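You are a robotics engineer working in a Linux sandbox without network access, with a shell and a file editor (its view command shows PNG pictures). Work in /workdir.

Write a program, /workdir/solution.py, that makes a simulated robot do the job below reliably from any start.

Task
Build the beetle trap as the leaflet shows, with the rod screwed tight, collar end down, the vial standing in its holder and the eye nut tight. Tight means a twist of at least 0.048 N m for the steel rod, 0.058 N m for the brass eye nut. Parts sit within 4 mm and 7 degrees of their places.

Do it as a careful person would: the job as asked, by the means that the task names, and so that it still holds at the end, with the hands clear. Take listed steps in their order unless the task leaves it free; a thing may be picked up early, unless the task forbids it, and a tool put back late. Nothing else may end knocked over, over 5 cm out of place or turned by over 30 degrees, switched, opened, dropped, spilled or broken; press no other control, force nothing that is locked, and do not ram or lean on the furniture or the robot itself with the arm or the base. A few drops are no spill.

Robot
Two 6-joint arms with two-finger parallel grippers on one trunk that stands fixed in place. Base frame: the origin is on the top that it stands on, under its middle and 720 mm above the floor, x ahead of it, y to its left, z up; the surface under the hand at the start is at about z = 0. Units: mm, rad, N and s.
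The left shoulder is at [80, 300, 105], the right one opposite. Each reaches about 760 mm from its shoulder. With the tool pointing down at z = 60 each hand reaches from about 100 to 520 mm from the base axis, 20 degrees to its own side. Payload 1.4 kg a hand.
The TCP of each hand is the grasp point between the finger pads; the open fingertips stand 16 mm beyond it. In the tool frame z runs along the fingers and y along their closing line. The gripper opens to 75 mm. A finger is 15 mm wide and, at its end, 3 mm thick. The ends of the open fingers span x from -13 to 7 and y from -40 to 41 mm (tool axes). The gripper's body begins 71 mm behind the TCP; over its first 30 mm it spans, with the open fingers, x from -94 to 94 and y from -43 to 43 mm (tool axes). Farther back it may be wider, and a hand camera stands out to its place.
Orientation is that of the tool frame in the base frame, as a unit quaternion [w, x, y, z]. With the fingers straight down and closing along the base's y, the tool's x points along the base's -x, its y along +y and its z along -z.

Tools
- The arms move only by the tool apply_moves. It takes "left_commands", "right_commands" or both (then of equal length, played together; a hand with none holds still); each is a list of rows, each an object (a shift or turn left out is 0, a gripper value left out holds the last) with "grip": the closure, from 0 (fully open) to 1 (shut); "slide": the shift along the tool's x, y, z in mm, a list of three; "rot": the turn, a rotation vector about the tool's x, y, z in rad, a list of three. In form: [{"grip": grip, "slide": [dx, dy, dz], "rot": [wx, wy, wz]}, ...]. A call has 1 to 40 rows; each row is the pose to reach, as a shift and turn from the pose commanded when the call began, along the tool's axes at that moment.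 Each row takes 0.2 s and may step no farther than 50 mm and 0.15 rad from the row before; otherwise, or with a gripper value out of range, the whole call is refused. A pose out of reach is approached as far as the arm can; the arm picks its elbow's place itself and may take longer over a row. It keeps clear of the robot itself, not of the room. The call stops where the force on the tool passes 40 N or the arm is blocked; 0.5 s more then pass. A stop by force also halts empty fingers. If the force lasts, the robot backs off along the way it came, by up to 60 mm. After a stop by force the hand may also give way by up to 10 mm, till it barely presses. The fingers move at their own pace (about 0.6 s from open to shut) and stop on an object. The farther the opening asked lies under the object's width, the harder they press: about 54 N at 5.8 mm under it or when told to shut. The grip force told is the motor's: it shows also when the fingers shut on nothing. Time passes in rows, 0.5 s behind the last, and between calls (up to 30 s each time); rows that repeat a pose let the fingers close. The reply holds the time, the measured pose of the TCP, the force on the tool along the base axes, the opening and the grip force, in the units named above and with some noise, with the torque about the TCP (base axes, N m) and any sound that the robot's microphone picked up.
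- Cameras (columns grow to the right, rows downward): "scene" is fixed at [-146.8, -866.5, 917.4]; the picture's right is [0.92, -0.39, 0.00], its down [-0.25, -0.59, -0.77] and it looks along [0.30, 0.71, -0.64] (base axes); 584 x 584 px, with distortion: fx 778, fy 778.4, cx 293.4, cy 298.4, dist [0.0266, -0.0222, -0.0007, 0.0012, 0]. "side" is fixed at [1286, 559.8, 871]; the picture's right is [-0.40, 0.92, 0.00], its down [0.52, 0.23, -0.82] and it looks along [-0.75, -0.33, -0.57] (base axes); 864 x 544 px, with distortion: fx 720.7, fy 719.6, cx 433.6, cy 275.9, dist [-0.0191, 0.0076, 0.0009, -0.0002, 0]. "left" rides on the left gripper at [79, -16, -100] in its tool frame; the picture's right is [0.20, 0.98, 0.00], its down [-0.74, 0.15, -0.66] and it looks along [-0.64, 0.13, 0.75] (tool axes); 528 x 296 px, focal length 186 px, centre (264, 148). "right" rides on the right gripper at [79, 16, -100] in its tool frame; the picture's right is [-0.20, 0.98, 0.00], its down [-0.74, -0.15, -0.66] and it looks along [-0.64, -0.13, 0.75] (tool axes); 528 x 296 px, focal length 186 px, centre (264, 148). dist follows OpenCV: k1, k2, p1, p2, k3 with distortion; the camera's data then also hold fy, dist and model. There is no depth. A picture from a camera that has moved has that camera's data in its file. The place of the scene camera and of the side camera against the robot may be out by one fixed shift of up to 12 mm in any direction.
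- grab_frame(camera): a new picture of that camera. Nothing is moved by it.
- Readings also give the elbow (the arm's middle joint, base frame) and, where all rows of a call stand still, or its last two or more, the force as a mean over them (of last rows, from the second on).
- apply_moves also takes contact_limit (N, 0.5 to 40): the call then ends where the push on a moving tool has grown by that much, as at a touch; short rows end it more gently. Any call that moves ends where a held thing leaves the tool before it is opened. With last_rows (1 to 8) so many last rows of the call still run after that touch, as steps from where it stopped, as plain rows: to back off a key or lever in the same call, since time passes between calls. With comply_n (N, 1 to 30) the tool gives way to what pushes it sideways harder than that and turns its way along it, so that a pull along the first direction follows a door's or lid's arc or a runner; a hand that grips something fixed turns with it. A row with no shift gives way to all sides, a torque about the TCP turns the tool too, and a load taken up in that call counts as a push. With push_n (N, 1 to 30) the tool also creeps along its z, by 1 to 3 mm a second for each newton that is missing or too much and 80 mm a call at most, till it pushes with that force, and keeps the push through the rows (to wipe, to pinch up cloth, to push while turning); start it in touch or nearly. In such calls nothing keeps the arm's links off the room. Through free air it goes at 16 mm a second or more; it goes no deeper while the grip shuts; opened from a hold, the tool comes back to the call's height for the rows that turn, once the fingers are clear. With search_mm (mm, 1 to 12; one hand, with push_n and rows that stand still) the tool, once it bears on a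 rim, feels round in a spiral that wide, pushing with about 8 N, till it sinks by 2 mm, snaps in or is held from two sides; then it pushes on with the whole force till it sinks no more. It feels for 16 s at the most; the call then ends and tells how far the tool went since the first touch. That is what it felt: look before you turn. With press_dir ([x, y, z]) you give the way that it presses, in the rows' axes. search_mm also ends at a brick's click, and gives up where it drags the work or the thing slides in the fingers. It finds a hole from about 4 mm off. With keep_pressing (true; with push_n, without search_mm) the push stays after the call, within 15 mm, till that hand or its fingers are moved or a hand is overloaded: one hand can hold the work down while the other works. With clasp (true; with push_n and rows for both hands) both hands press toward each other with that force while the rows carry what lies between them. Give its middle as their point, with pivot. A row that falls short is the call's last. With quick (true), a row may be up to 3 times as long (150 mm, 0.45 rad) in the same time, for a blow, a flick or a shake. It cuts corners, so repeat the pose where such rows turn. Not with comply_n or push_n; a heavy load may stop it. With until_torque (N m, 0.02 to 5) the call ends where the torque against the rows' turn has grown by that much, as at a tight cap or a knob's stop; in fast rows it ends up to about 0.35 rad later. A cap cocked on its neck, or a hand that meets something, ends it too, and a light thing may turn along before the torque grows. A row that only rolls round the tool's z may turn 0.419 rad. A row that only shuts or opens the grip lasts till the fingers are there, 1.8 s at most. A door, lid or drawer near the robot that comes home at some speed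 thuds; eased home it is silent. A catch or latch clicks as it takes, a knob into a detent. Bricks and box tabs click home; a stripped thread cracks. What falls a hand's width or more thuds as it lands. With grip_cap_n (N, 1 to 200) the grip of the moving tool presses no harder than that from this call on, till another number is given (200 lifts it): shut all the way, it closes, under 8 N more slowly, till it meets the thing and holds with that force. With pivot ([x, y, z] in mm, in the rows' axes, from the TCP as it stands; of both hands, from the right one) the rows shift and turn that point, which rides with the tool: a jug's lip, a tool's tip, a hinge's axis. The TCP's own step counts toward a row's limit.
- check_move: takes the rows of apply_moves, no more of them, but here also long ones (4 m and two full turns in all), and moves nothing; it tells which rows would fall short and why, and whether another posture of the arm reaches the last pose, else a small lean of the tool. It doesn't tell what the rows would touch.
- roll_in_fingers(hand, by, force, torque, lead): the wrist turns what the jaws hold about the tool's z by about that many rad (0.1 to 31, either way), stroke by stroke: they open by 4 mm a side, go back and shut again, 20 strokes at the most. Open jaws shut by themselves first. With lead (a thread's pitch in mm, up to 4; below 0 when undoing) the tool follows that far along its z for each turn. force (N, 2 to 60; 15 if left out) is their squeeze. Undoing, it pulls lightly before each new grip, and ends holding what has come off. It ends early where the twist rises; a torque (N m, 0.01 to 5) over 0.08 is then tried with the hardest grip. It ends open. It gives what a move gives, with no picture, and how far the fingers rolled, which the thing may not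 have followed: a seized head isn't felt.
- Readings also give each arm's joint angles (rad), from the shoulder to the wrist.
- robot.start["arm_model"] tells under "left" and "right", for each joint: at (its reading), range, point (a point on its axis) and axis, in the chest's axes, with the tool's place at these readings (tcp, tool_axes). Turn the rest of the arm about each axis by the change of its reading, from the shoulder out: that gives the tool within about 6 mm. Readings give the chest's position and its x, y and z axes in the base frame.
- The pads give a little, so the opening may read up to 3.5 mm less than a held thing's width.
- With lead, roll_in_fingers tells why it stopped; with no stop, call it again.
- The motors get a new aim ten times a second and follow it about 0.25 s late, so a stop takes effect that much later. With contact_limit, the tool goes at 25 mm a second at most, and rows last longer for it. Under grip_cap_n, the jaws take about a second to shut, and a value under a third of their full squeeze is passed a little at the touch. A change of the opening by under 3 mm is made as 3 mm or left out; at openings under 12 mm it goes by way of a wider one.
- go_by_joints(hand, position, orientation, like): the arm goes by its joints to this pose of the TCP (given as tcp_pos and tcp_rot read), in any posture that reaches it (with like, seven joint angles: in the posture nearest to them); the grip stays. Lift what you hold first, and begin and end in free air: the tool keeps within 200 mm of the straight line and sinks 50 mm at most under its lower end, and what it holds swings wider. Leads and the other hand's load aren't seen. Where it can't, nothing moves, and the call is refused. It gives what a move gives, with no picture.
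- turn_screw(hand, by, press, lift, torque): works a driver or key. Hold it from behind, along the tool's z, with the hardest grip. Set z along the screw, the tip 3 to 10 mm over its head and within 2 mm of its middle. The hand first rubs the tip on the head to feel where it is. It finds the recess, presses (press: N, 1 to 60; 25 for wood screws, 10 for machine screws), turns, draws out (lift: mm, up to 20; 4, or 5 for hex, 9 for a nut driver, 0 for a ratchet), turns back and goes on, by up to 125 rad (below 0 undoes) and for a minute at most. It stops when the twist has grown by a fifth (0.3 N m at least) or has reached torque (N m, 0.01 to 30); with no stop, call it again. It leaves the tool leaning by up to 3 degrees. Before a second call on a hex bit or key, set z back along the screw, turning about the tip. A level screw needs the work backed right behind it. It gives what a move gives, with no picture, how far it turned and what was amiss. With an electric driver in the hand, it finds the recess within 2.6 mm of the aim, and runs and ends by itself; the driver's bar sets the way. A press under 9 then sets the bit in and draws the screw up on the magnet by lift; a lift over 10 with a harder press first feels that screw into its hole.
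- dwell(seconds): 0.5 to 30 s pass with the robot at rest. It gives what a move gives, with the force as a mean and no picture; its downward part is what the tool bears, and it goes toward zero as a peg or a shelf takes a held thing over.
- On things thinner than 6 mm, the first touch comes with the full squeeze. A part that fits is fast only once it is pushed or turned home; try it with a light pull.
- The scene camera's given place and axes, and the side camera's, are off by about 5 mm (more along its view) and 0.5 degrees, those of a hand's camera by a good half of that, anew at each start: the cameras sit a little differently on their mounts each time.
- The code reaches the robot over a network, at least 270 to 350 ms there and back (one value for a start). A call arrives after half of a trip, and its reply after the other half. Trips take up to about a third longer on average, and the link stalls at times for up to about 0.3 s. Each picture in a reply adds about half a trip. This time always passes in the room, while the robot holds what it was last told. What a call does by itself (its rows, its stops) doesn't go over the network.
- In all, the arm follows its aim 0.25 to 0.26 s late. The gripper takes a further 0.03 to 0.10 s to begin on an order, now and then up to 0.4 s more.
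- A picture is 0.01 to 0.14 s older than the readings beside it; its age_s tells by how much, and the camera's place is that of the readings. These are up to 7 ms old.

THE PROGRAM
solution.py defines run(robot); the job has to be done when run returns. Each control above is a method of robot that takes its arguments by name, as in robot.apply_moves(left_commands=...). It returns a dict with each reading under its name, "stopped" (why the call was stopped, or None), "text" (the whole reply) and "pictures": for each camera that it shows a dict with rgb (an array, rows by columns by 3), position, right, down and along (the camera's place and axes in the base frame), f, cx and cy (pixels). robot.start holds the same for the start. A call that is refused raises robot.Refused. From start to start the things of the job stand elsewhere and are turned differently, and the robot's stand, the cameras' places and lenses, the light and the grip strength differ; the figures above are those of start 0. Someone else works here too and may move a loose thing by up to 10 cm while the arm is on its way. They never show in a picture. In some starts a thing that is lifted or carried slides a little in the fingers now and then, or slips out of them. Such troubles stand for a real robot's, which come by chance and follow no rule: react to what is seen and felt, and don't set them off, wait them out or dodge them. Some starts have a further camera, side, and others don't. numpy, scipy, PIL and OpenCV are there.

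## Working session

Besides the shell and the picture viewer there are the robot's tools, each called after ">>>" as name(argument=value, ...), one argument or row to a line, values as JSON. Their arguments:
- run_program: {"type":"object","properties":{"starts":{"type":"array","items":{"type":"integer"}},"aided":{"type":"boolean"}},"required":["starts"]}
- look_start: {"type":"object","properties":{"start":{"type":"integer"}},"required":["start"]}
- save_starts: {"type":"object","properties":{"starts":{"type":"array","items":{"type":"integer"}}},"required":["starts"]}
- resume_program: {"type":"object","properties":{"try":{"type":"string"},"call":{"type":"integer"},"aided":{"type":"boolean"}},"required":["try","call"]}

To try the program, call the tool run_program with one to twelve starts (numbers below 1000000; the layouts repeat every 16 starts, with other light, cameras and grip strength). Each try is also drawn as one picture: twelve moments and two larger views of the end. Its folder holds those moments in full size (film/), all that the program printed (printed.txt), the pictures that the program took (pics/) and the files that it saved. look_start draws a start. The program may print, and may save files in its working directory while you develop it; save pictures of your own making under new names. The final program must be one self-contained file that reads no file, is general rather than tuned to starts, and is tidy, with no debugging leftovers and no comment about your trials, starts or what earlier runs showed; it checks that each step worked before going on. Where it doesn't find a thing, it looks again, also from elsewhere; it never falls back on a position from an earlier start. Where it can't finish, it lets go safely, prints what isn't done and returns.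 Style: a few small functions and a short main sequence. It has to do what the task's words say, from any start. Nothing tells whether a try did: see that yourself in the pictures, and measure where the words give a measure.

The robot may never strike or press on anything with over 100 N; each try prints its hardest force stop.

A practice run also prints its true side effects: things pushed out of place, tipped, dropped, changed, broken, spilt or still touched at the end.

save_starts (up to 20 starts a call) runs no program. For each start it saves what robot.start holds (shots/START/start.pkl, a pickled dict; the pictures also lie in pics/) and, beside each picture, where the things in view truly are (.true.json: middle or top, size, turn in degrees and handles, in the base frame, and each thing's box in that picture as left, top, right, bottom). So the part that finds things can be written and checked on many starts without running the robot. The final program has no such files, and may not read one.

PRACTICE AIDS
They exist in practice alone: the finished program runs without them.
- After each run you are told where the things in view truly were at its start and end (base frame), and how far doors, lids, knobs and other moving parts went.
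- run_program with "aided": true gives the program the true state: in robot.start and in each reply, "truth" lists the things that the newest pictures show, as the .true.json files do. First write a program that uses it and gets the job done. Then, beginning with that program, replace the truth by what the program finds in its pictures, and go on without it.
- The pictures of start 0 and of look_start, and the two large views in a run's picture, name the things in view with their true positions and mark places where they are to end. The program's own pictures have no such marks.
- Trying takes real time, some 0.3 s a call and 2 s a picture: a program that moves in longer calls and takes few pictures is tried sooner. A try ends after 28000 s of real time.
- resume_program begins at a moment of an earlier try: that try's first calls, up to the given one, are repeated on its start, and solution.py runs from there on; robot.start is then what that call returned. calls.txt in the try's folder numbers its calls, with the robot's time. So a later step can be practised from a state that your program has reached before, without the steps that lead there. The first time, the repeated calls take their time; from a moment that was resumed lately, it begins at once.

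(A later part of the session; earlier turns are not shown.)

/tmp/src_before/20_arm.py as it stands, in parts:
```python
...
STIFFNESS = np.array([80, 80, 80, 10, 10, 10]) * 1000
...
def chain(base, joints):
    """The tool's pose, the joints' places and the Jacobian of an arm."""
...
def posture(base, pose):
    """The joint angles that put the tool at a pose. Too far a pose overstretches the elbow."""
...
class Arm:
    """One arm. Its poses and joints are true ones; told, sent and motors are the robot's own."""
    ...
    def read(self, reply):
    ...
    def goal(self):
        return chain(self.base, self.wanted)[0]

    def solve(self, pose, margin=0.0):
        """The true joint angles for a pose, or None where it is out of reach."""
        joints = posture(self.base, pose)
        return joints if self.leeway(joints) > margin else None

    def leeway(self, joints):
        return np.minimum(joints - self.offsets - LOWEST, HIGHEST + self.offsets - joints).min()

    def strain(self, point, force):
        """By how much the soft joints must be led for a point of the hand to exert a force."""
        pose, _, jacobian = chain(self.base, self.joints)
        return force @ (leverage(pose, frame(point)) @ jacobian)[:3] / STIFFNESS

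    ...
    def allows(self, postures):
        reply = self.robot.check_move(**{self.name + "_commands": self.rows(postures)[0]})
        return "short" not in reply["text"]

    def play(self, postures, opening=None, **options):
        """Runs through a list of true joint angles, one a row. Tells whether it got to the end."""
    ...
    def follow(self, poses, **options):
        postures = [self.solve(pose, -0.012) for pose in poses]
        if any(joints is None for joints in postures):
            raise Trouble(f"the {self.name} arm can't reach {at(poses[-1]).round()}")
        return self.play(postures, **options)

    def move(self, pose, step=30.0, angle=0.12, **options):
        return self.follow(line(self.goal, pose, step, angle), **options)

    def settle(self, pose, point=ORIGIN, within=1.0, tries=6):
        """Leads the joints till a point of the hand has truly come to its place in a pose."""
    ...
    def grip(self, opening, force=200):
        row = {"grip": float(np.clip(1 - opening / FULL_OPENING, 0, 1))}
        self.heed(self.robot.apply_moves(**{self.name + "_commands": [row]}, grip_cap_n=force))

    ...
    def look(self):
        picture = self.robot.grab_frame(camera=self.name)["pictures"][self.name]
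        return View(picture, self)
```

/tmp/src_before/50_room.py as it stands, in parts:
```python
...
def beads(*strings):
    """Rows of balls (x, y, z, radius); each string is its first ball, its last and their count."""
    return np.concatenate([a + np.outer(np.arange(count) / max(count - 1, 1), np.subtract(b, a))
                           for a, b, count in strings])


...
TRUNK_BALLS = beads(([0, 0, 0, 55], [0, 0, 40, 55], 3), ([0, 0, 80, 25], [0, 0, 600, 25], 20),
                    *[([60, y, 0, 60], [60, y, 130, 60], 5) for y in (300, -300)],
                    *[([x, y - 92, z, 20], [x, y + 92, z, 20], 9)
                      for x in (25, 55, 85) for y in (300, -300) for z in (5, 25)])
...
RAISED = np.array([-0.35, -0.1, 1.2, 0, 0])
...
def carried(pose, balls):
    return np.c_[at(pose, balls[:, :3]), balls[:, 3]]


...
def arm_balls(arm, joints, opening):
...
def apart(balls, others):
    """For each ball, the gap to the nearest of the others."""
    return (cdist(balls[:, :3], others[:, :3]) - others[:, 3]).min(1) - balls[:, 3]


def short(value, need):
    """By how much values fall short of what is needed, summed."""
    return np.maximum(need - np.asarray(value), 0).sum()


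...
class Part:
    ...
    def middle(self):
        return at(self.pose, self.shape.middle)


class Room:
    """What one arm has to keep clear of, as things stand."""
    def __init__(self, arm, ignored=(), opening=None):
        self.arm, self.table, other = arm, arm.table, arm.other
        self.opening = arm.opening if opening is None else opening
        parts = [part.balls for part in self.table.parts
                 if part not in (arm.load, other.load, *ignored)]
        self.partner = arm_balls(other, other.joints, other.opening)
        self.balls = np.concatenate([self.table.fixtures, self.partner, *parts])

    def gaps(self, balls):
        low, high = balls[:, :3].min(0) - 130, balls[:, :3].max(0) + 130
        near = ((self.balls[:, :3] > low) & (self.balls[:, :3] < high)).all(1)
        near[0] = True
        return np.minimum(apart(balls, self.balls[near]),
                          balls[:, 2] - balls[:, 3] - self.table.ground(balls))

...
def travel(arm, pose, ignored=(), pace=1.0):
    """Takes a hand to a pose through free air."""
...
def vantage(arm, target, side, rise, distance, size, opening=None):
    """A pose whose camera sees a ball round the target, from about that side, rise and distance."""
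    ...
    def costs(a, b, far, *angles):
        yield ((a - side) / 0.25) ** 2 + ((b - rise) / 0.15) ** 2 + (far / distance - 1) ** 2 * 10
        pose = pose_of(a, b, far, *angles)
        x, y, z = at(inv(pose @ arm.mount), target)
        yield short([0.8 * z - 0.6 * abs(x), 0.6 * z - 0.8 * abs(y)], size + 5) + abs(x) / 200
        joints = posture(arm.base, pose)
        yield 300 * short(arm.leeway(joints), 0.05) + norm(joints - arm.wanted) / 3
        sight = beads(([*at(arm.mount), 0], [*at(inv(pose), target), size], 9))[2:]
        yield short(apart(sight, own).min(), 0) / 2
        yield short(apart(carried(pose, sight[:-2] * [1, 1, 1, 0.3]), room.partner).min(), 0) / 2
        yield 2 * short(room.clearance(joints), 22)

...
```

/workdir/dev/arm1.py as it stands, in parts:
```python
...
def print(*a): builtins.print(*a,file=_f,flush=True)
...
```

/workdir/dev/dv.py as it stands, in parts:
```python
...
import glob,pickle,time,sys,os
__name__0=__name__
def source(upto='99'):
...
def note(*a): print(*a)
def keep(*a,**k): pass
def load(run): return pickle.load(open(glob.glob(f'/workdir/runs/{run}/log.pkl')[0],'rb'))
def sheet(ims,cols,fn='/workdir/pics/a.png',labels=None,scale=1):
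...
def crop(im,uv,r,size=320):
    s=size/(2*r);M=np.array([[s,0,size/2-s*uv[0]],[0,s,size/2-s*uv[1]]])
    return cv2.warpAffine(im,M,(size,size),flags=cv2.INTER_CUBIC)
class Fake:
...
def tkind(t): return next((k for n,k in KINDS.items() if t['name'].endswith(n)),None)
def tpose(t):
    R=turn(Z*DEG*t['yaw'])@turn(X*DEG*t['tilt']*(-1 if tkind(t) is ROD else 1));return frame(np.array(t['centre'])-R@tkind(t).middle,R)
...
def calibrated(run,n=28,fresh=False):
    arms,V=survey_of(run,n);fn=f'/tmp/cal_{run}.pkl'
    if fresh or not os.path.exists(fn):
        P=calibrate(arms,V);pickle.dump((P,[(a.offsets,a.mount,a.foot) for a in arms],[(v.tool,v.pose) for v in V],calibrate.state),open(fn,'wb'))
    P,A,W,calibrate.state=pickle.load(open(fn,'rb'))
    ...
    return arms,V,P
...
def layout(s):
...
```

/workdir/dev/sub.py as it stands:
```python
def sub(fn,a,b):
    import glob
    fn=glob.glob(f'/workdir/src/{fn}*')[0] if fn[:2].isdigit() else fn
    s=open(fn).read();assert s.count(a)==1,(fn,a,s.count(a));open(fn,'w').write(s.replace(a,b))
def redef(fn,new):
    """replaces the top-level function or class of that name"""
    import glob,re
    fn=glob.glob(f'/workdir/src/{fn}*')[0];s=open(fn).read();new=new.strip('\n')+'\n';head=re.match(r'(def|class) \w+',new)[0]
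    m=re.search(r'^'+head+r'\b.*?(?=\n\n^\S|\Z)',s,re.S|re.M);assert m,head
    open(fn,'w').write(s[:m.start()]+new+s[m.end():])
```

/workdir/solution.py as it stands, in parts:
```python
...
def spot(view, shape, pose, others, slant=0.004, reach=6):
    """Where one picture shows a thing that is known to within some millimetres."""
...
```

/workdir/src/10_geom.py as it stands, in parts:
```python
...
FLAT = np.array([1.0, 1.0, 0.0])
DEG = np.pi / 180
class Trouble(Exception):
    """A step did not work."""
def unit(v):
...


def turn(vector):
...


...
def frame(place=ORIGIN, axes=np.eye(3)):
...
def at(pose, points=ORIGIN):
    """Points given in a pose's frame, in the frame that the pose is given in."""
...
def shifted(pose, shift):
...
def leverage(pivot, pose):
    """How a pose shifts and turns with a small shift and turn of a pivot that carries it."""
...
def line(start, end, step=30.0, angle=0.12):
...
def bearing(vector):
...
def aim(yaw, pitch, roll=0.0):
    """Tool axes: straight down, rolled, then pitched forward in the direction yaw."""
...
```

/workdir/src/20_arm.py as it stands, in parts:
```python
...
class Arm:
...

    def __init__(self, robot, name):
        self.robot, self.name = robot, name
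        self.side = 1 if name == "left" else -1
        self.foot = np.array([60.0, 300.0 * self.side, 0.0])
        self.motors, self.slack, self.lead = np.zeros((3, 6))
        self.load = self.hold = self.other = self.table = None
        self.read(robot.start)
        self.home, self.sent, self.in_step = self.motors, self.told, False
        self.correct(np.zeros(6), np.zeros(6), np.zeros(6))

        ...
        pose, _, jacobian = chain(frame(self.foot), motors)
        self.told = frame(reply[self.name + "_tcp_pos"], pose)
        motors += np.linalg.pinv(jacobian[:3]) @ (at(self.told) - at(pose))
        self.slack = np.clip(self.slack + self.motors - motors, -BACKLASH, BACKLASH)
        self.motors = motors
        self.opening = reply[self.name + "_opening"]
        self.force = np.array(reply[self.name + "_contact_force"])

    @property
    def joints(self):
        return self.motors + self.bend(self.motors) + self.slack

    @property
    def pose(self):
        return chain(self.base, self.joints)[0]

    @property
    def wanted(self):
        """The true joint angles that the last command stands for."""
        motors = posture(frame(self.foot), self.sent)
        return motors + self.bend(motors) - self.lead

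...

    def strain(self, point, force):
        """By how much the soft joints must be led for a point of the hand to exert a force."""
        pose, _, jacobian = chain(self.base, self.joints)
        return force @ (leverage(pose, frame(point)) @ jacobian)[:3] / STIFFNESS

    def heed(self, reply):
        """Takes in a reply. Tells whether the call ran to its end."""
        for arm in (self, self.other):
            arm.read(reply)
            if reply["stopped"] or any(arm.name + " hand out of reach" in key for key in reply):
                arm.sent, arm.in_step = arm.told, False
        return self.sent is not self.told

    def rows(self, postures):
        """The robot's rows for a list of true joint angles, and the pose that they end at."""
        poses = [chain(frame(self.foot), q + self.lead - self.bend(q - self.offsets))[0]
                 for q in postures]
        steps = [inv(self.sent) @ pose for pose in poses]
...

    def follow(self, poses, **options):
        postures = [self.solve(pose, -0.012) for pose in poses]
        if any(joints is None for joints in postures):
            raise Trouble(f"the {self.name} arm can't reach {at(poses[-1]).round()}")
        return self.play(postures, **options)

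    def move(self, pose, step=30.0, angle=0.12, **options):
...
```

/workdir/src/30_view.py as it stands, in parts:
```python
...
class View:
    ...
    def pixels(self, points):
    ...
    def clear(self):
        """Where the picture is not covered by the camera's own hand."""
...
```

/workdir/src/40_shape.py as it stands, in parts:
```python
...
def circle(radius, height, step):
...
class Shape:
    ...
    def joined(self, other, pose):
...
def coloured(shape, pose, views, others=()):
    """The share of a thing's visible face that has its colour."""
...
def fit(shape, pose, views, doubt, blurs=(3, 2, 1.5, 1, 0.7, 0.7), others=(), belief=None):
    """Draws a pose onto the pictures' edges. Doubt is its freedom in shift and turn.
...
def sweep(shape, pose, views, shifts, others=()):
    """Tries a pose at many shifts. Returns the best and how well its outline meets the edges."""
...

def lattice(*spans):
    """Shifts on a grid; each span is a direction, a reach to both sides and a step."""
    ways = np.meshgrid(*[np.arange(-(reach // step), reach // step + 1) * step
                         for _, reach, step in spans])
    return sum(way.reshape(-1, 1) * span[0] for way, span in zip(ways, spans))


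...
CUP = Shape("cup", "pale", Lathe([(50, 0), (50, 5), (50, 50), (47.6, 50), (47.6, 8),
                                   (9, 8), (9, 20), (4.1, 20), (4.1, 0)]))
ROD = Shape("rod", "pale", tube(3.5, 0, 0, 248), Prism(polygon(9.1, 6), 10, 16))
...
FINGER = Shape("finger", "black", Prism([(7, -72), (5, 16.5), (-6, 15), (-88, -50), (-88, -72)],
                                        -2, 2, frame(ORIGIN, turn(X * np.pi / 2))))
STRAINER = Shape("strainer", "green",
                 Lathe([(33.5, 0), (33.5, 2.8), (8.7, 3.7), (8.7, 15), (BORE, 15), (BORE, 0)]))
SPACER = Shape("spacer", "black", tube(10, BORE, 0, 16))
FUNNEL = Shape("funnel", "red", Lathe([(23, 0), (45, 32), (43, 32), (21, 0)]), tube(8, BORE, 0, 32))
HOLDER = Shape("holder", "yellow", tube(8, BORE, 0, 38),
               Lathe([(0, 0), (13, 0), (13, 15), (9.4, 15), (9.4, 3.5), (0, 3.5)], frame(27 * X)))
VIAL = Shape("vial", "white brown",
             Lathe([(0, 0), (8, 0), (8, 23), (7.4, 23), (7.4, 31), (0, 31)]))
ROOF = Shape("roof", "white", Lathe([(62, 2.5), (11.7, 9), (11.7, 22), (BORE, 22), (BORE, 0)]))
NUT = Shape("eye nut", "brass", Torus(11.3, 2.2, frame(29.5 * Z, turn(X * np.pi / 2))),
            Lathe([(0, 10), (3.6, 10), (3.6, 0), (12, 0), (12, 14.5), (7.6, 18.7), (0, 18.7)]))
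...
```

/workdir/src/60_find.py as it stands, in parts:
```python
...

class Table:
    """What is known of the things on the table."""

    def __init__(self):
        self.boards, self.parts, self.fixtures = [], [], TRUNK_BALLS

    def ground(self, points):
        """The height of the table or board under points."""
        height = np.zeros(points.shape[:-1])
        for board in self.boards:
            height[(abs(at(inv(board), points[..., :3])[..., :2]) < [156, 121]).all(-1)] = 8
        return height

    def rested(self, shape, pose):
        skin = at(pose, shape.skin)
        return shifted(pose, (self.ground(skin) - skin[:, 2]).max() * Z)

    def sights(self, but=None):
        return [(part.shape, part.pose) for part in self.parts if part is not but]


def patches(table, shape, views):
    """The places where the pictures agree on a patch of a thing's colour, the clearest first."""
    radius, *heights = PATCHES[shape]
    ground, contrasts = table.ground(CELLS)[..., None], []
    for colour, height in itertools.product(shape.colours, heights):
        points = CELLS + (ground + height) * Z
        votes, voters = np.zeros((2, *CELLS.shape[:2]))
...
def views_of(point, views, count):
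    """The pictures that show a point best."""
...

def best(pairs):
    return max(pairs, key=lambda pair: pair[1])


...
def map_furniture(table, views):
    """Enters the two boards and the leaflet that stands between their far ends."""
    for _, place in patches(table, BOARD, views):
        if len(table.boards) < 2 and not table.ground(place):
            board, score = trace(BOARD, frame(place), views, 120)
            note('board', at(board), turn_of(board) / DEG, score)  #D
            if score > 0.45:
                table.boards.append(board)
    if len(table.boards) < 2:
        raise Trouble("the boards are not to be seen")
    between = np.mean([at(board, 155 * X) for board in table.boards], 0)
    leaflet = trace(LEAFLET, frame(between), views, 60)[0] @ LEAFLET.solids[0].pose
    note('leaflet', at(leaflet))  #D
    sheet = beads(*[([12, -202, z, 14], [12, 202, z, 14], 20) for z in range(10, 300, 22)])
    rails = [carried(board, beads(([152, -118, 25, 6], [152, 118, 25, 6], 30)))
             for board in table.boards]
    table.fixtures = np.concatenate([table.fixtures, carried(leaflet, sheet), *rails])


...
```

```bash
cd /workdir && ./py - <<'E'
from sub import *
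sub('20','''    def __init__(self, robot, name):
        self.robot, self.name = robot, name
''','''    def __init__(self, robot, name, table=None):
        self.robot, self.name, self.table = robot, name, table
''')
sub('20','self.load = self.hold = self.other = self.table = None','self.load = self.hold = self.other = None')
sub('20','''    def strain(self, point, force):
        """By how much the soft joints must be led for a point of the hand to exert a force."""
        pose, _, jacobian = chain(self.base, self.joints)
        return force @ (leverage(pose, frame(point)) @ jacobian)[:3] / STIFFNESS

''','')
sub('20','''                arm.sent, arm.in_step = arm.told, False
        return''','''                arm.sent, arm.in_step = arm.told, False
        for arm in (self, self.other):
            if arm.load and arm.opening < 3:
                part, arm.load = arm.load, None
                part.pose = self.table.rested(part.shape, arm.pose @ arm.hold)
                raise Trouble(f"the {part.shape.name} slipped out of the fingers")
        return''')
sub('20','''    def follow(self, poses, **options):
''','''    def follow(self, poses, push=0.0, **options):
        """Runs through poses, with the soft joints strained so as to push down by so many N."""
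''')
sub('20','''        return self.play(postures, **options)
''','''        return self.play([q - push * chain(self.base, q)[2][2] / STIFFNESS for q in postures],
                         **options)
''')
sub('50','''room.partner).min(), 0) / 2''','''room.balls).min(), 0) / 2''')
sub('50','''        self.partner = arm_balls(other, other.joints, other.opening)
        self.balls = np.concatenate([self.table.fixtures, self.partner, *parts])
''','''        self.balls = np.concatenate([self.table.fixtures, *parts,
                                     arm_balls(other, other.joints, other.opening)])
''')
open('src/50_room.py','a').write('''

def park(arm):
    joints = np.r_[0, RAISED]
    if norm(arm.wanted - joints) > 0.05:
        travel(arm, chain(arm.base, joints)[0])


def glimpses(arm, target, distance, size, *angles):
    """Pictures of a place from some sides and rises, as far as the arm can get them."""
    views = []
    for side, rise in angles:
        pose = vantage(arm, target, side, rise, distance, size)
        if pose is not None:
            travel(arm, pose)
            views.append(arm.look())
    return views
''')
redef('60','''
class Table:
    """The two arms, and what is known of the things on the table."""

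    def __init__(self, robot):
        self.arms = left, right = Arm(robot, "left", self), Arm(robot, "right", self)
        left.other, right.other = right, left
        self.boards, self.parts, self.fixtures, self.trap = [], [], TRUNK_BALLS, None

    def arms_by(self, place, reach=0):
        """The arms, beginning with the one that stands about so far from a place."""
        return sorted(self.arms, key=lambda arm: abs(norm((place - arm.foot) * FLAT) - reach))

    def ground(self, points):
        """The height of the table or board under points."""
        height = np.zeros(points.shape[:-1])
        for board in self.boards:
            height[(abs(at(inv(board), points[..., :3])[..., :2]) < [156, 121]).all(-1)] = 8
        return height

    def rested(self, shape, pose):
        skin = at(pose, shape.skin)
        return shifted(pose, (self.ground(skin) - skin[:, 2]).max() * Z)

    def sights(self, but=None):
        return [(part.shape, part.pose) for part in self.parts if part is not but]
''')
sub('60','''    table.fixtures = np.concatenate([table.fixtures, carried(leaflet, sheet), *rails])
''','''    edge = between[1] - 690
    bound = beads(*[([0, edge, z, 50], [600, edge, z, 50], 13) for z in range(50, 500, 50)])
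    table.fixtures = np.concatenate([table.fixtures, carried(leaflet, sheet), bound, *rails])
''')
E
cat > src/70_hand.py <<'E'
# ---------------------------------------------------------------- taking and putting down

PINCH = np.array([-1.0, 0, 8])
GRIPS = {  # where along its axis a part is pinched, its width there, and the hand's best pitch
    ROD: (135, 7, 75), STRAINER: (14.5, 17, 40), SPACER: (13.5, 19, 40), FUNNEL: (26, 16, 45),
    HOLDER: (31, 16, 45), VIAL: (27, 15, 45), ROOF: (20.5, 23, 45), NUT: (10, 24, 60)}
SPARE, HOVER, AWKWARD = 16, 42, 9


def pinching(point, axes):
    return frame(point - axes[:3, :3] @ PINCH, axes)


def fingers(arm):
    return [(FINGER, arm.pose @ frame(sign * Y * (arm.opening / 2 + 2.5))) for sign in (1, -1)]


def stretch(arm, pose, lift):
    """How hard it is on the arm's joints to come down to a pose."""
    postures = [posture(arm.base, shifted(pose, height * Z)) for height in (0, lift)]
    return sum(300 * short(arm.leeway(q), 0.04) + abs(q[4:]).sum() / 4 for q in postures)


def crowding(room, pose):
    """By how much the arm lacks room at a pose."""
    balls = arm_balls(room.arm, posture(room.arm.base, pose), room.opening)[:-5]
    return short((room.gaps(balls) - np.minimum(balls[:, 3] - 1, 12)).min(), 0)


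def grasps(table, part, pitches):
    """Poses of the hand that pinch a part from above, each with what speaks against it."""
    height, width, best_pitch = GRIPS[part.shape]
    tips = [[x, sign * (width + SPARE) / 2, z] for x, z in ((5, 16.5), (-6, 15)) for sign in (1, -1)]
    for pitch, spin in itertools.product(pitches, range(0, 360, 15)):
        pose = part.pose @ pinching(height * Z, aim(bearing(part.pose[2]) + spin * DEG, pitch * DEG))
        lift = short((at(pose, tips)[:, 2] - table.ground(at(pose, tips))).min(), 2)
        if pose[2, 2] < -0.5 and abs(pose[2, 1]) < 0.35:
            yield shifted(pose, lift * Z), (np.log1p(abs(pitch - best_pitch) / 10)
                                            + (lift / 3) ** 2 + 3 * abs(pose[2, 1]))


def handiest(arm, hold, ends):
    """The easiest pose of the hand that brings a part to one of some poses, and its cost."""
    poses = [(end @ inv(hold), cost) for end, cost in ends]
    return min(((pose, cost + stretch(arm, pose, 20)) for pose, cost in poses), key=merit)


def plan(arm, part, ends, pitches):
    """The grasps from which the arm can bring a part to one of some poses, the easiest first."""
    height, width, _ = GRIPS[part.shape]
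    room, plans = Room(arm, [part], width + SPARE), []
    room.balls = np.r_[room.balls, part.balls[norm(part.shape.balls[:, :3] - height * Z, axis=1) > 36]]
    for grasp, cost in grasps(arm.table, part, pitches):
        cost += stretch(arm, grasp, HOVER)
        cost += crowding(room, grasp) if cost < AWKWARD else 0
        if cost < AWKWARD:
            end, more = handiest(arm, inv(grasp) @ part.pose, ends)
            plans.append((grasp, cost + more + (crowding(room, end) if more < AWKWARD else 0)))
    return sorted((pair for pair in plans if pair[1] < AWKWARD), key=merit)


def choose(table, part, ends, pitches):
    """The arm and the grasp for bringing a part to one of some poses, or None."""
    plans = [((arm, grasp), cost) for arm in table.arms
             for grasp, cost in plan(arm, part, ends, pitches)]
    for (arm, grasp), cost in sorted(plans, key=merit)[:25]:
        if arm.allows([posture(arm.base, shifted(grasp, height * Z)) for height in (HOVER, -4)]):
            note('chosen', part.shape.name, arm.name, round(cost, 1), 'pitch', round(np.arctan2(-(inv(grasp) @ part.pose)[0, 2], -(inv(grasp) @ part.pose)[2, 2]) / DEG), 'q', (posture(arm.base, grasp) / DEG).round())  #D
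            return arm, grasp
    return None


def take(arm, grasp, part):
    """Picks a part up, after a last look at it."""
    height, width, _ = GRIPS[part.shape]
    arm.grip(width + SPARE)
    travel(arm, shifted(grasp, HOVER * Z))
    view, others = arm.look(), arm.table.sights(part)
    pose, score = spot(view, part.shape, part.pose, others)
    note('last look', at(pose, height * Z) - at(part.pose, height * Z), np.array([score, coloured(part.shape, pose, [view], others)]), 'off', off(part.shape, pose)); keep('take', v=[view], items=[(part.shape, pose)])  #D
    if score < 0.3 or coloured(part.shape, pose, [view], others) < 0.2:
        raise Trouble(f"the {part.shape.name} has been moved")
    grasp, part.pose = shifted(grasp, at(pose, height * Z) - at(part.pose, height * Z)), pose
    arm.settle(shifted(grasp, 16 * Z), PINCH, 2)
    arm.settle(grasp, PINCH, 1.2)
    arm.grip(0, 40 if part.shape is ROD else 22)
    note('gripped', arm.opening)  #D
    if abs(arm.opening - width) > 4:
        raise Trouble(f"the fingers missed the {part.shape.name}")
    arm.load, arm.hold = part, inv(arm.pose) @ part.pose
    arm.hold[1, 3] -= at(arm.hold, height * Z)[1]
    arm.move(shifted(grasp, HOVER * Z), 10)
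    arm.lead[:] = 0


def withdraw(arm):
    """Draws the open hand back, or else up, from what it has let go of."""
    arm.lead[:] = 0
    for way in (-arm.goal[:3, 2], Z):
        poses = list(itertools.takewhile(lambda pose: arm.solve(pose) is not None,
                                         line(arm.goal, shifted(arm.goal, 70 * way), 12)))
        if poses and arm.follow(poses) and len(poses) > 4:
            return


def release(arm):
    arm.load = None
    arm.grip(arm.opening + SPARE)
    withdraw(arm)


def resting_places(table, part):
    """For free, level places near the arm that suits the trap: the poses for a part to rest in."""
    foot = table.arms_by(at(table.trap.pose), 370)[0].foot
    places = CELLS[50:170:8, ::8].reshape(-1, 3)
    size = norm((part.shape.skin - part.shape.middle), axis=1).max() + 8
    others = np.concatenate([table.fixtures] + [o.balls for o in table.parts if o is not part])
    room = apart(np.c_[places, np.full(len(places), size)], others * [1, 1, 0, 1])
    level = np.ptp(table.ground(places[:, None] + circle(size, 0, 5)[0]), axis=1) == 0
    costs = (abs(norm(places - foot, axis=1) - 340) + norm(places - part.middle, axis=1) / 2
             - 3 * room.clip(0, 60) + np.where(level & (room > 15), 0, np.inf))
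    while costs.min() < 400:
        place = places[costs.argmin()]
        costs[norm(places - place, axis=1) < 50] = np.inf
        if part.pose[2, 2] > 0.7:
            turns = [(turn(Z * spin * DEG), 0) for spin in range(0, 360, 30)]
        else:
            outward = bearing(place - foot) - bearing(part.pose[:, 2])
            turns = [(turn(Z * (outward + skew)) @ part.pose[:3, :3], abs(skew))
                     for skew in np.linspace(-1.5, 1.5, 9)]
        yield [(table.rested(part.shape, frame(place - axes @ part.shape.middle, axes)), cost)
               for axes, cost in turns]


def put_down(arm, ends):
    pose = handiest(arm, arm.hold, ends)[0]
    travel(arm, shifted(pose, 20 * Z))
    arm.settle(shifted(pose, 4 * Z), PINCH, 2)
    arm.move(shifted(pose, -2 * Z), 2)
    arm.load.pose = pose @ arm.hold
    release(arm)


def bring_closer(table, part):
    """Sets a part down where it is easier to take."""
    for ends in resting_places(table, part):
        choice = choose(table, part, ends, range(-120, 121, 10))
        if choice:
            note('relay to', at(ends[0][0]))  #D
            take(*choice, part)
            put_down(choice[0], ends)
            return
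    raise Trouble(f"no hand gets at the {part.shape.name}")


def fetch(table, shape, mouth):
    """Picks up a part so that it can be stood upright at a point of the trap. Returns the arm."""
    ends = [(frame(at(table.trap.pose, mouth), turn(Z * (np.pi + spin))),
             3 * spin ** 2 * (shape is HOLDER)) for spin in np.arange(-180, 180, 20) * DEG]
    for _ in range(3):
        part = locate(table, shape)
        for arm in table.arms:
            park(arm)
        choice = choose(table, part, ends, range(70 if shape is ROD else 25, 105, 5))
        if choice:
            take(*choice, part)
            return choice[0], bearing(handiest(choice[0], choice[0].hold, ends)[0][:, 1]) - np.pi / 2
        bring_closer(table, part)
    raise Trouble(f"the {shape.name} can't be brought to the trap")
E
./py - <<'E'
from sub import *
sub('60','''def best(pairs):
    return max(pairs, key=lambda pair: pair[1])
''','''def merit(pair):
    return pair[1]


def best(pairs):
    return max(pairs, key=merit)
''')
open('src/40_shape.py').read()
sub('40','''def lattice(*spans):''','''def spot(view, shape, pose, others, reach=6):
    """Where one picture shows a thing whose place is known to within some millimetres."""
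    sight = unit(at(pose, shape.middle) - at(view.pose))
    across = unit(np.cross(sight, Z))
    shifts = lattice((across, reach, 0.6), (np.cross(across, sight), reach, 0.6))
    pose = sweep(shape, pose, [view], shifts, others)[0]
    return fit(shape, pose, [view], [1.5, 1.5, 1.5, 0.004, 0.004, 0.01], (2, 1.5, 1, 0.7, 0.7), others)


def lattice(*spans):''')
E
cat > dev/plan0.py <<'E'
"""offline planning test on true layouts"""
import dv
from dv import *
N=[]
dv.note=lambda *a:N.append(a)
Arm.allows=lambda s,p:True
def world(s):
    table=Table(Fake(pickle.load(open(f'/workdir/shots/{s}/start.pkl','rb'))));T=layout(s)
    table.boards=[frame(np.array(t['centre'])*FLAT) for t in T if 'board' in t['name']]
    tr=dv.trace;dv.trace=lambda sh,p,v,r:(p,1);pa=dv.patches;dv.patches=lambda *a:[];map_furniture(table,[]);dv.trace=tr;dv.patches=pa
    table.parts=[Part(tkind(t),tpose(t)) for t in T if tkind(t)]
    for a in table.arms:a.motors=np.r_[0,RAISED];a.sent=chain(frame(a.foot),a.motors)[0]
    table.trap=next(p for p in table.parts if p.shape is CUP);table.trap.pose=frame(at(table.trap.pose))
    return table
SEQ=[(ROD,9.3),(STRAINER,25.3),(SPACER,40.5),(FUNNEL,56.5),(SPACER,88.5),(FUNNEL,104.5),(SPACER,136.5),(FUNNEL,152.5),(HOLDER,184.5),(VIAL,188),(ROOF,222.5),(NUT,244.5)]
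if __name__=='__main__':
  for s in map(int,sys.argv[1:]):
    table=world(s);out=[f'START {s}'];t0=time.time()
    for shape,z in SEQ:
        part=next(p for p in table.parts if p.shape is shape);mouth={ROD:20*Z,VIAL:np.array([-27,0,199.5])}.get(shape,257.3*Z)
        ends = [(frame(at(table.trap.pose, mouth), turn(Z * (np.pi + spin))), 3 * spin ** 2 * (shape is HOLDER)) for spin in np.arange(-180, 180, 20) * DEG]
        for k in range(3):
            N.clear();c=choose(table, part, ends, range(70 if shape is ROD else 25, 105, 5))
            if c:out.append(f'{shape.name[:3]} {N[-1][2][0]} {N[-1][3]} p{N[-1][5]}');break
            for n,e in enumerate(resting_places(table,part)):
                c=choose(table,part,e,range(-120,121,10))
                if c:
                    hold=inv(c[1])@part.pose;old=part.middle;part.pose=handiest(c[0],hold,e)[0]@hold;out.append(f'RELAY#{n} {shape.name[:3]} {old[:2].round()}>{part.middle[:2].round()} {N[-1][2][0]} {N[-1][3]} p{N[-1][5]}');break
                if n>5:break
            if not c: out.append(f'FAIL {shape.name} {part.middle.round()}');break
        else: out.append('FAIL3')
        table.parts.remove(part);table.trap.shape=table.trap.shape.joined(shape,frame(mouth*FLAT+z*Z,turn(Z*np.pi)))
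    print(*out,round(time.time()-t0),sep=' | ',flush=True)
E
sed -i 's/^__name__0=__name__//' dev/dv.py
(./py dev/plan0.py 0 1 2 3 4 5 6 7 > /tmp/p0 2>&1 & ./py dev/plan0.py 8 9 10 11 12 13 14 15 > /tmp/p1 2>&1; wait); cat /tmp/p0 /tmp/p1
```

```text
START 0 | rod l 0.6 p80 | str r 2.1 p45 | spa l 0.1 p40 | fun l 1.4 p45 | spa l 0.6 p35 | fun l 0.1 p45 | spa r 0.6 p45 | fun l 0.1 p45 | hol l 4.7 p45 | via l 0.1 p45 | roo r 0.1 p45 | FAIL eye nut [ 550. -134.    9.] | 5
START 1 | rod l 0.7 p80 | str l 0.1 p40 | spa l 0.2 p40 | fun l 0.9 p45 | spa r 0.1 p40 | fun r 0.1 p45 | spa r 0.9 p40 | fun l 1.2 p40 | hol r 7.7 p50 | via r 0.4 p45 | roo r 0.2 p45 | RELAY#1 eye [486. -37.]>[198.  -6.] r 3.8 p120 | eye l 1.8 p95 | 4
START 2 | rod l 0.7 p80 | str l 0.0 p40 | spa l 0.2 p40 | fun l 0.6 p45 | spa l 0.2 p40 | fun l 0.2 p45 | spa r 0.6 p45 | fun l 0.2 p45 | hol r 4.2 p50 | via l 0.2 p45 | roo r 0.1 p45 | eye r 3.8 p95 | 5
START 3 | rod l 1.6 p95 | str r 0.2 p40 | spa r 0.4 p40 | fun r 0.9 p45 | spa r 0.2 p40 | fun r 0.1 p45 | spa r 0.1 p40 | fun r 5.6 p50 | hol r 3.8 p50 | via r 0.1 p45 | roo r 0.2 p45 | eye r 7.3 p80 | 5
START 4 | rod l 0.6 p80 | str l 0.1 p40 | spa l 0.5 p40 | fun r 0.5 p50 | spa r 0.6 p45 | fun l 0.2 p45 | spa l 0.2 p40 | fun l 0.1 p45 | hol r 2.3 p50 | via l 0.1 p45 | roo r 0.2 p45 | eye r 1.8 p100 | 5
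START 5 | rod l 0.6 p80 | str l 0.1 p40 | spa l 7.9 p95 | fun r 5.6 p50 | RELAY#1 spa [ 149. -347.]>[222.  42.] r 2.2 p-10 | spa l 0.2 p40 | fun l 0.2 p45 | spa l 0.1 p40 | fun l 0.2 p45 | hol r 0.9 p50 | via l 0.5 p50 | roo l 0.1 p45 | eye r 1.5 p90 | 5
START 6 | rod l 0.7 p80 | str r 0.2 p40 | spa l 0.2 p40 | fun r 0.3 p45 | spa l 0.1 p40 | fun r 0.2 p45 | spa l 0.1 p40 | fun l 0.1 p45 | RELAY#0 hol [ 154. -383.]>[150. -30.] r 2.1 p0 | hol l 1.0 p45 | via r 1.8 p60 | roo r 0.1 p45 | eye r 1.5 p80 | 6
START 7 | rod l 0.6 p80 | str r 1.4 p40 | spa r 0.1 p40 | fun r 0.2 p45 | spa r 0.3 p40 | fun r 0.0 p45 | spa r 0.6 p40 | fun l 0.2 p45 | hol r 0.8 p45 | via l 0.1 p45 | roo r 0.2 p45 | eye r 4.8 p100 | 4
START 8 | rod l 1.0 p85 | str r 0.6 p40 | spa r 0.1 p40 | fun r 0.0 p45 | spa r 0.5 p40 | fun r 0.1 p45 | spa r 0.1 p40 | fun l 0.9 p50 | hol l 5.6 p55 | via r 0.2 p45 | roo r 0.1 p45 | eye r 2.0 p80 | 4
START 9 | rod l 1.6 p95 | str r 0.2 p40 | spa r 0.3 p40 | fun r 0.6 p40 | FAIL spacer [ 585. -432.    8.] | fun r 0.1 p45 | spa r 0.1 p40 | fun r 1.0 p40 | hol r 0.9 p45 | via r 0.1 p45 | roo r 0.2 p45 | eye r 3.7 p90 | 6
START 10 | rod l 0.5 p80 | str l 0.6 p40 | RELAY#0 spa [ 260. -328.]>[174.  -6.] r 0.6 p40 | spa l 0.1 p40 | fun l 0.8 p45 | spa l 0.1 p40 | fun l 0.1 p45 | spa l 0.5 p40 | fun l 0.1 p45 | hol r 4.8 p50 | via l 0.1 p45 | roo l 0.0 p45 | eye r 1.7 p100 | 6
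START 11 | rod l 0.5 p80 | str l 0.1 p40 | spa l 0.1 p40 | fun l 0.1 p45 | spa l 0.5 p45 | fun l 0.2 p45 | spa l 0.1 p40 | fun l 0.2 p45 | hol r 6.8 p55 | via l 0.1 p45 | roo l 0.2 p45 | eye r 3.3 p80 | 5
START 12 | rod l 0.5 p80 | str l 2.5 p45 | spa l 0.4 p40 | fun l 1.1 p45 | spa l 0.1 p40 | fun l 0.2 p45 | spa l 0.1 p40 | fun l 0.7 p40 | hol r 0.9 p55 | via l 0.1 p45 | roo l 0.1 p45 | eye r 2.1 p80 | 5
START 13 | rod l 0.7 p80 | str r 0.2 p40 | spa r 0.1 p40 | fun r 0.2 p45 | spa r 0.3 p40 | fun r 0.1 p45 | spa r 0.4 p40 | fun l 0.2 p45 | hol r 0.1 p45 | via r 1.3 p45 | roo r 0.1 p45 | eye r 1.7 p80 | 5
START 14 | rod l 0.6 p80 | str r 0.1 p40 | spa r 0.2 p40 | fun r 0.1 p45 | spa r 0.1 p40 | fun l 0.1 p45 | spa r 0.6 p40 | fun l 0.1 p45 | hol r 3.5 p40 | via l 0.5 p50 | roo r 0.1 p45 | eye r 2.2 p85 | 5
START 15 | rod l 0.6 p80 | str l 0.1 p40 | spa r 0.0 p40 | fun l 1.1 p45 | spa r 0.1 p40 | fun l 0.1 p45 | spa l 0.0 p40 | fun l 0.1 p45 | hol r 1.9 p45 | via r 0.5 p50 | roo r 0.2 p45 | eye r 1.8 p80 | 4
```

```bash
cd /workdir && ./py - <<'E'
from plan0 import *
for s,shape,x in((0,NUT,550),(9,SPACER,585),(1,NUT,486),(3,NUT,None),(5,SPACER,None),(1,HOLDER,None)):
    table=world(s);part=next(p for p in table.parts if p.shape is shape and (x is None or abs(p.middle[0]-x)<2));print(s,part.middle,part.pose[:3,2]);R=[]
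    for arm in table.arms:
        room=Room(arm,[part],GRIPS[shape][1]+16)
        for g,c in grasps(table,part,range(-120,121,5)):
            st=stretch(arm,g,42)
            if st<30:
                b=arm_balls(arm,posture(arm.base,g),room.opening)[:-5];gp=room.gaps(b);i=(gp-np.minimum(b[:,3]-1,12)).argmin();o=room.balls[apart(room.balls,b[i:i+1]).argmin()]
                R.append((round(c+st+crowding(room,g),1),arm.name,round(c,1),round(st,1),'gap',round(gp[i],1),at(inv(g),b[i,:3]).round(),o.round(),g[:3,2]))
    for r in sorted(R,key=lambda r:r[0])[:3]:print('  ',*r)
I=[]
for s,c in((0,[550,-134,9]),(9,[585,-432,8])):
    st=pickle.load(open(f'/workdir/shots/{s}/start.pkl','rb'));arms,V,P=calibrated(f'007_start{s}');c=np.array(c,float)
    for v in views_of(c,V,2):I.append(crop(v.rgb,v.pixels(c),90)[::-1,::-1])
    p=st['pictures'].get('side',st['pictures']['scene']);l=np.array([p['right'],p['down'],p['along']])@(c-p['position']);I.append(crop(p['rgb'],l[:2]/l[2]*p['f']+[p['cx'],p['cy']],130))
sheet(I,3)
E
```

```text
0 [ 550. -134.    9.] [ 0.71  0.64 -0.29]
   27.4 right 4.7 0.3 gap -11.4 [-78. -28. -52.] [590. -87.  98.  14.] [ 0.32 -0.01 -0.95]
   34.4 right 4.2 1.8 gap -16.3 [-76. -24. -84.] [601. -87. 117.  14.] [ 0.27 -0.08 -0.96]
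9 [ 585. -432.    8.] [0. 0. 1.]
   12.5 right 0.4 0.8 gap -0.2 [-78.  26. -52.] [ 590. -387.   98.   14.] [ 0.53  0.47 -0.71]
   16.2 right 0.4 0.6 gap -5.2 [-68.  25. -45.] [ 590. -387.   98.   14.] [ 0.63  0.32 -0.71]
   17.1 right 0.4 0.2 gap -4.5 [-50.  32. -66.] [ 590. -387.   98.   14.] [ 0.71 -0.04 -0.71]
1 [486. -37.   9.] [ 0.31  0.9  -0.29]
   2.4 right 1.9 0.4 gap 3.5 [ 2. 22. 13.] [535. -38.   3.  14.] [ 0.07  0.21 -0.97]
   4.1 left 3.0 1.0 gap 2.0 [-4. 22. 12.] [535. -38.   3.  14.] [ 0.15 -0.35 -0.92]
   4.1 left 3.0 1.0 gap 1.9 [-4. 22. 12.] [535. -38.   3.  14.] [ 0.18 -0.27 -0.95]
3 [ 192. -577.    9.] [-0.89  0.36 -0.29]
   3.2 right 2.9 0.3 gap 4.2 [ 2. 22. 13.] [ 242. -568.   11.    0.] [-0.05  0.02 -1.  ]
   3.2 right 2.9 0.3 gap 3.9 [ 2. 21. 13.] [ 242. -568.   11.    0.] [ 0.03 -0.01 -1.  ]
   3.2 right 2.8 0.4 gap 3.7 [  2. -21.  13.] [ 243. -573.    0.    0.] [ 0.11 -0.05 -0.99]
5 [ 190. -228.    9.] [-1.   -0.02  0.  ]
   3.0 right 2.8 0.2 gap 2.3 [ -4. -19.  12.] [ 239. -291.    8.    0.] [-0.17 -0.   -0.98]
   3.0 right 2.8 0.2 gap 2.2 [  2. -19.  13.] [ 239. -291.    8.    0.] [-0.09 -0.   -1.  ]
   3.1 right 3.0 0.2 gap 2.5 [-4. 19. 12.] [  85. -208.    5.   20.] [-0.34 -0.01 -0.94]
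1 [ 526. -397.   19.] [0. 0. 1.]
   0.1 right 0.0 0.1 gap 10.7 [ 2. 18.  2.] [ 517. -348.   25.    6.] [ 0.68 -0.19 -0.71]
   0.1 right 0.0 0.1 gap 11.2 [ 2. 18.  7.] [ 517. -348.   25.    6.] [ 0.71 -0.01 -0.71]
   0.4 right 0.0 0.4 gap 11.1 [-4. 18. 12.] [ 517. -348.   25.    6.] [ 0.69  0.17 -0.71]
```

View /workdir/pics/a.png

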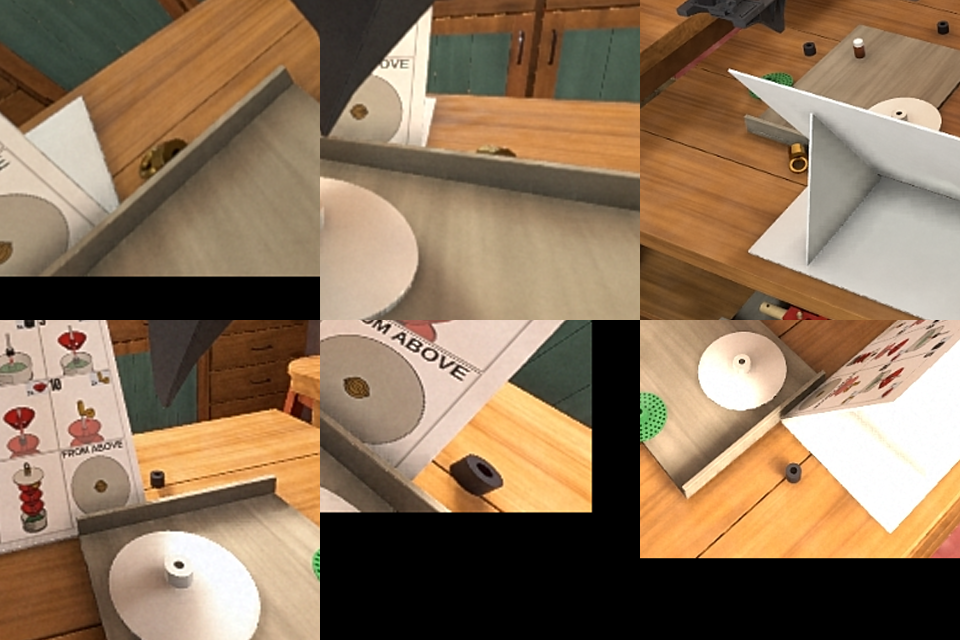

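```bash
cd /workdir && ./py - <<'E'
from sub import *
sub('60','''    sheet = beads(*[([12, -202, z, 14], [12, 202, z, 14], 20) for z in range(10, 300, 22)])
''','''    sheet = beads(*[([12, -194, z, 14], [12, 194, z, 14], 20) for z in range(10, 300, 22)],
                  *[([1, y, 0, 2], [1, y, 304, 2], 30) for y in (-208, 208)])
''')
redef('70','''
def grasps(table, part, pitches, skews):
    """Poses of the hand that pinch a part from above, each with what speaks against it."""
    height, width, best_pitch = GRIPS[part.shape]
    tips = [[x, sign * (width + SPARE) / 2, z] for x, z in ((5, 16.5), (-6, 15)) for sign in (1, -1)]
    for pitch, skew, spin in itertools.product(pitches, skews, range(0, 360, 15)):
        axes = turn(Z * (bearing(part.pose[2]) + spin * DEG)) @ turn(X * skew * DEG)
        pose = part.pose @ pinching(height * Z, axes @ aim(0, pitch * DEG))
        if pose[2, 2] < -0.5 and abs(pose[2, 1]) < 0.35:
            lift = short((at(pose, tips)[:, 2] - table.ground(at(pose, tips))).min(), 2)
            yield shifted(pose, lift * Z), (np.log1p(abs(pitch - best_pitch) / 10) + (lift / 3) ** 2
                                            + 3 * abs(pose[2, 1]) + abs(skew) / 12)
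''')
sub('70','def plan(arm, part, ends, pitches):','def plan(arm, part, ends, *angles):')
sub('70','grasps(arm.table, part, pitches)','grasps(arm.table, part, *angles)')
sub('70','def choose(table, part, ends, pitches):','def choose(table, part, ends, pitches, skews=(0,)):')
sub('70','in plan(arm, part, ends, pitches)','in plan(arm, part, ends, pitches, skews)')
sub('70','range(-120, 121, 10))','range(-130, 131, 10), range(-30, 31, 15))')
sub('70','''        if part.pose[2, 2] > 0.7:
            turns = [(turn(Z * spin * DEG), 0) for spin in range(0, 360, 30)]
        else:
            outward = bearing(place - foot) - bearing(part.pose[:, 2])
            turns = [(turn(Z * (outward + skew)) @ part.pose[:3, :3], abs(skew))
                     for skew in np.linspace(-1.5, 1.5, 9)]
        yield [(table.rested(part.shape, frame(place - axes @ part.shape.middle, axes)), cost)
               for axes, cost in turns]
''','''        yield [(table.rested(part.shape, pose @ frame(-part.shape.middle)), cost / 3)
               for pose, cost in facing(foot, place, part.shape, part.pose[:3, :3])]
''')
sub('70','''def resting_places(''','''def facing(foot, place, shape, axes=np.eye(3)):
    """Poses of a part at a place, the cheaper the more its socket or foot end faces an arm."""
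    lying = axes[2, 2] < 0.7
    axes = turn(-Z * bearing(axes[:, 2])) @ axes if lying else turn(Z * np.pi)
    return [(frame(place, turn(Z * (bearing(place - foot) + spin)) @ axes),
             4 * spin ** 2 * (lying or shape is HOLDER)) for spin in np.arange(-180, 180, 15) * DEG]


def resting_places(''')
sub('70','''    ends = [(frame(at(table.trap.pose, mouth), turn(Z * (np.pi + spin))),
             3 * spin ** 2 * (shape is HOLDER)) for spin in np.arange(-180, 180, 20) * DEG]
''','''    ends = facing(table.builder.foot, at(table.trap.pose, mouth), shape)
''')
sub('70','table.arms_by(at(table.trap.pose), 370)[0].foot','table.builder.foot')
sub('70','25, 105, 5','25, 111, 5')
sub('60','''    def ground(self, points):''','''    @property
    def builder(self):
        """The arm that the trap stands best for."""
        return self.arms_by(at(self.trap.pose), 370)[0]

    def ground(self, points):''')
s=open('dev/plan0.py').read()
s=s.replace("        ends = [(frame(at(table.trap.pose, mouth), turn(Z * (np.pi + spin))), 3 * spin ** 2 * (shape is HOLDER)) for spin in np.arange(-180, 180, 20) * DEG]","        ends=facing(table.builder.foot,at(table.trap.pose,mouth),shape)").replace('np.array([-27,0,199.5])','sock').replace("t0=time.time()\n","t0=time.time();sock=0\n").replace('25, 105, 5','25, 111, 5').replace('range(-120,121,10)','range(-130,131,10),range(-30,31,15)')
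s=s.replace("        table.parts.remove(part);","        Rr=np.eye(3)\n        if shape is HOLDER: hold=inv(c[1])@part.pose;Rr=(handiest(c[0],hold,ends)[0]@hold)[:3,:3];sock=Rr[:,0]*27+Z*199.5\n        table.parts.remove(part);").replace('turn(Z*np.pi))','Rr)')
s=s.replace("if c:out.append(f'{shape.name[:3]} {N[-1][2][0]} {N[-1][3]} p{N[-1][5]}');break","if c:N[-1][3]>1.5 and out.append(f'{shape.name[:3]} {N[-1][2][0]} {N[-1][3]} p{N[-1][5]}');break")
open('dev/plan0.py','w').write(s)
E
(./py dev/plan0.py 0 1 2 3 4 5 6 7 > /tmp/p0 2>&1 & ./py dev/plan0.py 8 9 10 11 12 13 14 15 > /tmp/p1 2>&1; wait); cat /tmp/p0 /tmp/p1
```

```text
START 0 | str r 2.1 p45 | hol l 2.3 p50 | FAIL eye nut [ 550. -134.    9.] | 9
START 1 | hol r 4.2 p50 | RELAY#0 via [ 261. -379.]>[150. -30.] r 0.7 p40 | RELAY#1 eye [486. -37.]>[198.  -6.] r 3.7 p120 | eye l 1.7 p90 | 10
START 2 | RELAY#0 hol [ 500. -316.]>[174. -30.] r 2.8 p20 | eye r 3.9 p95 | 8
START 3 | rod l 1.6 p95 | fun r 5.5 p50 | hol r 2.6 p50 | eye r 7.1 p80 | 6
START 4 | hol r 6.3 p50 | eye r 1.8 p100 | 6
START 5 | spa l 7.9 p95 | fun r 5.6 p50 | RELAY#0 spa [ 149. -347.]>[270.  18.] r 2.7 p-20 | 6
START 6 | RELAY#0 hol [ 154. -383.]>[150. -30.] r 2.2 p0 | via r 5.2 p80 | eye r 1.6 p80 | 8
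START 7 | eye r 4.4 p105 | 6
START 8 | hol l 5.4 p55 | eye r 2.0 p80 | 6
START 9 | RELAY#0 spa [ 585. -432.]>[ 414. -246.] r 3.7 p40 | eye r 2.1 p105 | 6
START 10 | RELAY#0 spa [ 260. -328.]>[174.  -6.] r 0.6 p40 | hol l 3.5 p50 | eye r 1.8 p100 | 9
START 11 | RELAY#0 hol [ 410. -360.]>[246.  42.] r 2.4 p40 | eye r 3.3 p80 | 9
START 12 | str l 2.4 p45 | eye r 2.1 p80 | 6
START 13 | via r 3.6 p30 | eye r 1.7 p80 | 6
START 14 | hol r 3.0 p45 | eye r 2.3 p85 | 5
START 15 | hol r 4.8 p50 | eye r 1.7 p80 | 6
```

```bash
cd /workdir && ./py - <<'E'
from plan0 import *
for s,shape,x,pp,sk in((0,NUT,550,range(-160,161,5),range(-30,31,15)),(3,NUT,None,range(25,111,5),[0]),(5,SPACER,None,range(25,111,5),[0])):
    table=world(s);part=next(p for p in table.parts if p.shape is shape and (x is None or abs(p.middle[0]-x)<2));print(s,part.middle,part.pose[:3,2]);R=[]
    ends=facing(table.builder.foot,at(table.trap.pose,257*Z),shape)
    for arm in table.arms:
        room=Room(arm,[part],GRIPS[shape][1]+16)
        for g,c in grasps(table,part,pp,sk):
            st=stretch(arm,g,42)
            if st<30:
                b=arm_balls(arm,posture(arm.base,g),room.opening)[:-5];gp=room.gaps(b);i=(gp-np.minimum(b[:,3]-1,12)).argmin();o=room.balls[apart(room.balls,b[i:i+1]).argmin()]
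                h=inv(g)@part.pose;e,m=handiest(arm,h,ends)
                R.append((round(c+st+crowding(room,g)+m*(s>0),1),arm.name,round(c,1),round(st,1),'gap',round(gp[i],1),at(inv(g),b[i,:3]).round(),o.round(),g[:3,2],'p',round(np.arctan2(-h[0,2],-h[2,2])/DEG),(posture(arm.base,g)/DEG).round(),(posture(arm.base,e)/DEG).round(),round(m,1)))
    for r in sorted(R,key=lambda r:r[0])[:3]:print('  ',*r)
E
```

```text
0 [ 550. -134.    9.] [ 0.71  0.64 -0.29]
   8.1 right 7.9 0.2 gap 2.6 [  2. -22.  13.] [ 517. -158.   25.    6.] [ 0.23  0.27 -0.93] p 135 [ 13.  51. -34.  56.  13.  14.] [  53.   21.   50. -108.    2.   41.] 217.4
   8.5 right 8.2 0.2 gap 2.7 [  2. -22.  13.] [ 517. -158.   25.    6.] [ 0.32  0.27 -0.91] p 140 [ 13.  45. -22.  46.  11.  15.] [  54.   26.   48. -115.   -3.   40.] 290.3
   8.8 right 5.3 0.1 gap 1.5 [  0.  23. -12.] [ 517. -126.   25.    6.] [ 0.4   0.32 -0.86] p 140 [ 14.  39. -11.  34.  13.  -3.] [  57.   31.   45. -124.   -5.   18.] 381.0
3 [ 192. -577.    9.] [-0.89  0.36 -0.29]
   7.1 right 3.0 4.2 gap 2.1 [-4. 21. 12.] [ 243. -573.    0.    0.] [ 0.51  0.07 -0.86] p 80 [-86.  12.  37.  44.  30. 114.] [ 23. -40.  44.   7.   1.   0.] 0.0
   9.9 right 2.8 1.3 gap 5.2 [-78.  28. -52.] [ 242. -569.   16.    0.] [ 0.58  0.04 -0.82] p 75 [-88.  11.  40.  40.  34. 113.] [ 23. -37.  38.  15.   1.   0.] 0.0
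   18.0 right 2.6 1.3 gap -3.1 [-78.  28. -52.] [ 242. -568.   11.    0.] [ 0.64  0.   -0.77] p 70 [-90.  12.  43.  36.  39. 112.] [ 23. -34.  32.  22.   1.   0.] 0.0
5 [ 190. -228.    9.] [-1.   -0.02  0.  ]
   7.9 left 6.9 0.9 gap 2.2 [  2. -19.  13.] [  85. -208.    5.   20.] [-0.08 -0.26 -0.96] p 95 [-79.  50. -33.  59.  -8. 100.] [-35. -26.  51. -30.  -1.  -1.] 0.0
   8.6 left 7.6 1.0 gap 2.4 [  2. -19.  13.] [  85. -208.    5.   20.] [-0.17 -0.26 -0.95] p 100 [-77.  52. -36.  62. -14. 102.] [-35. -25.  56. -40.  -1.  -1.] 0.0
   9.3 left 8.2 1.1 gap 2.6 [  2. -19.  13.] [  85. -208.    5.   20.] [-0.25 -0.25 -0.93] p 105 [-75.  53. -40.  65. -19. 104.] [-35. -22.  60. -52.  -1.  -1.] 0.0
```

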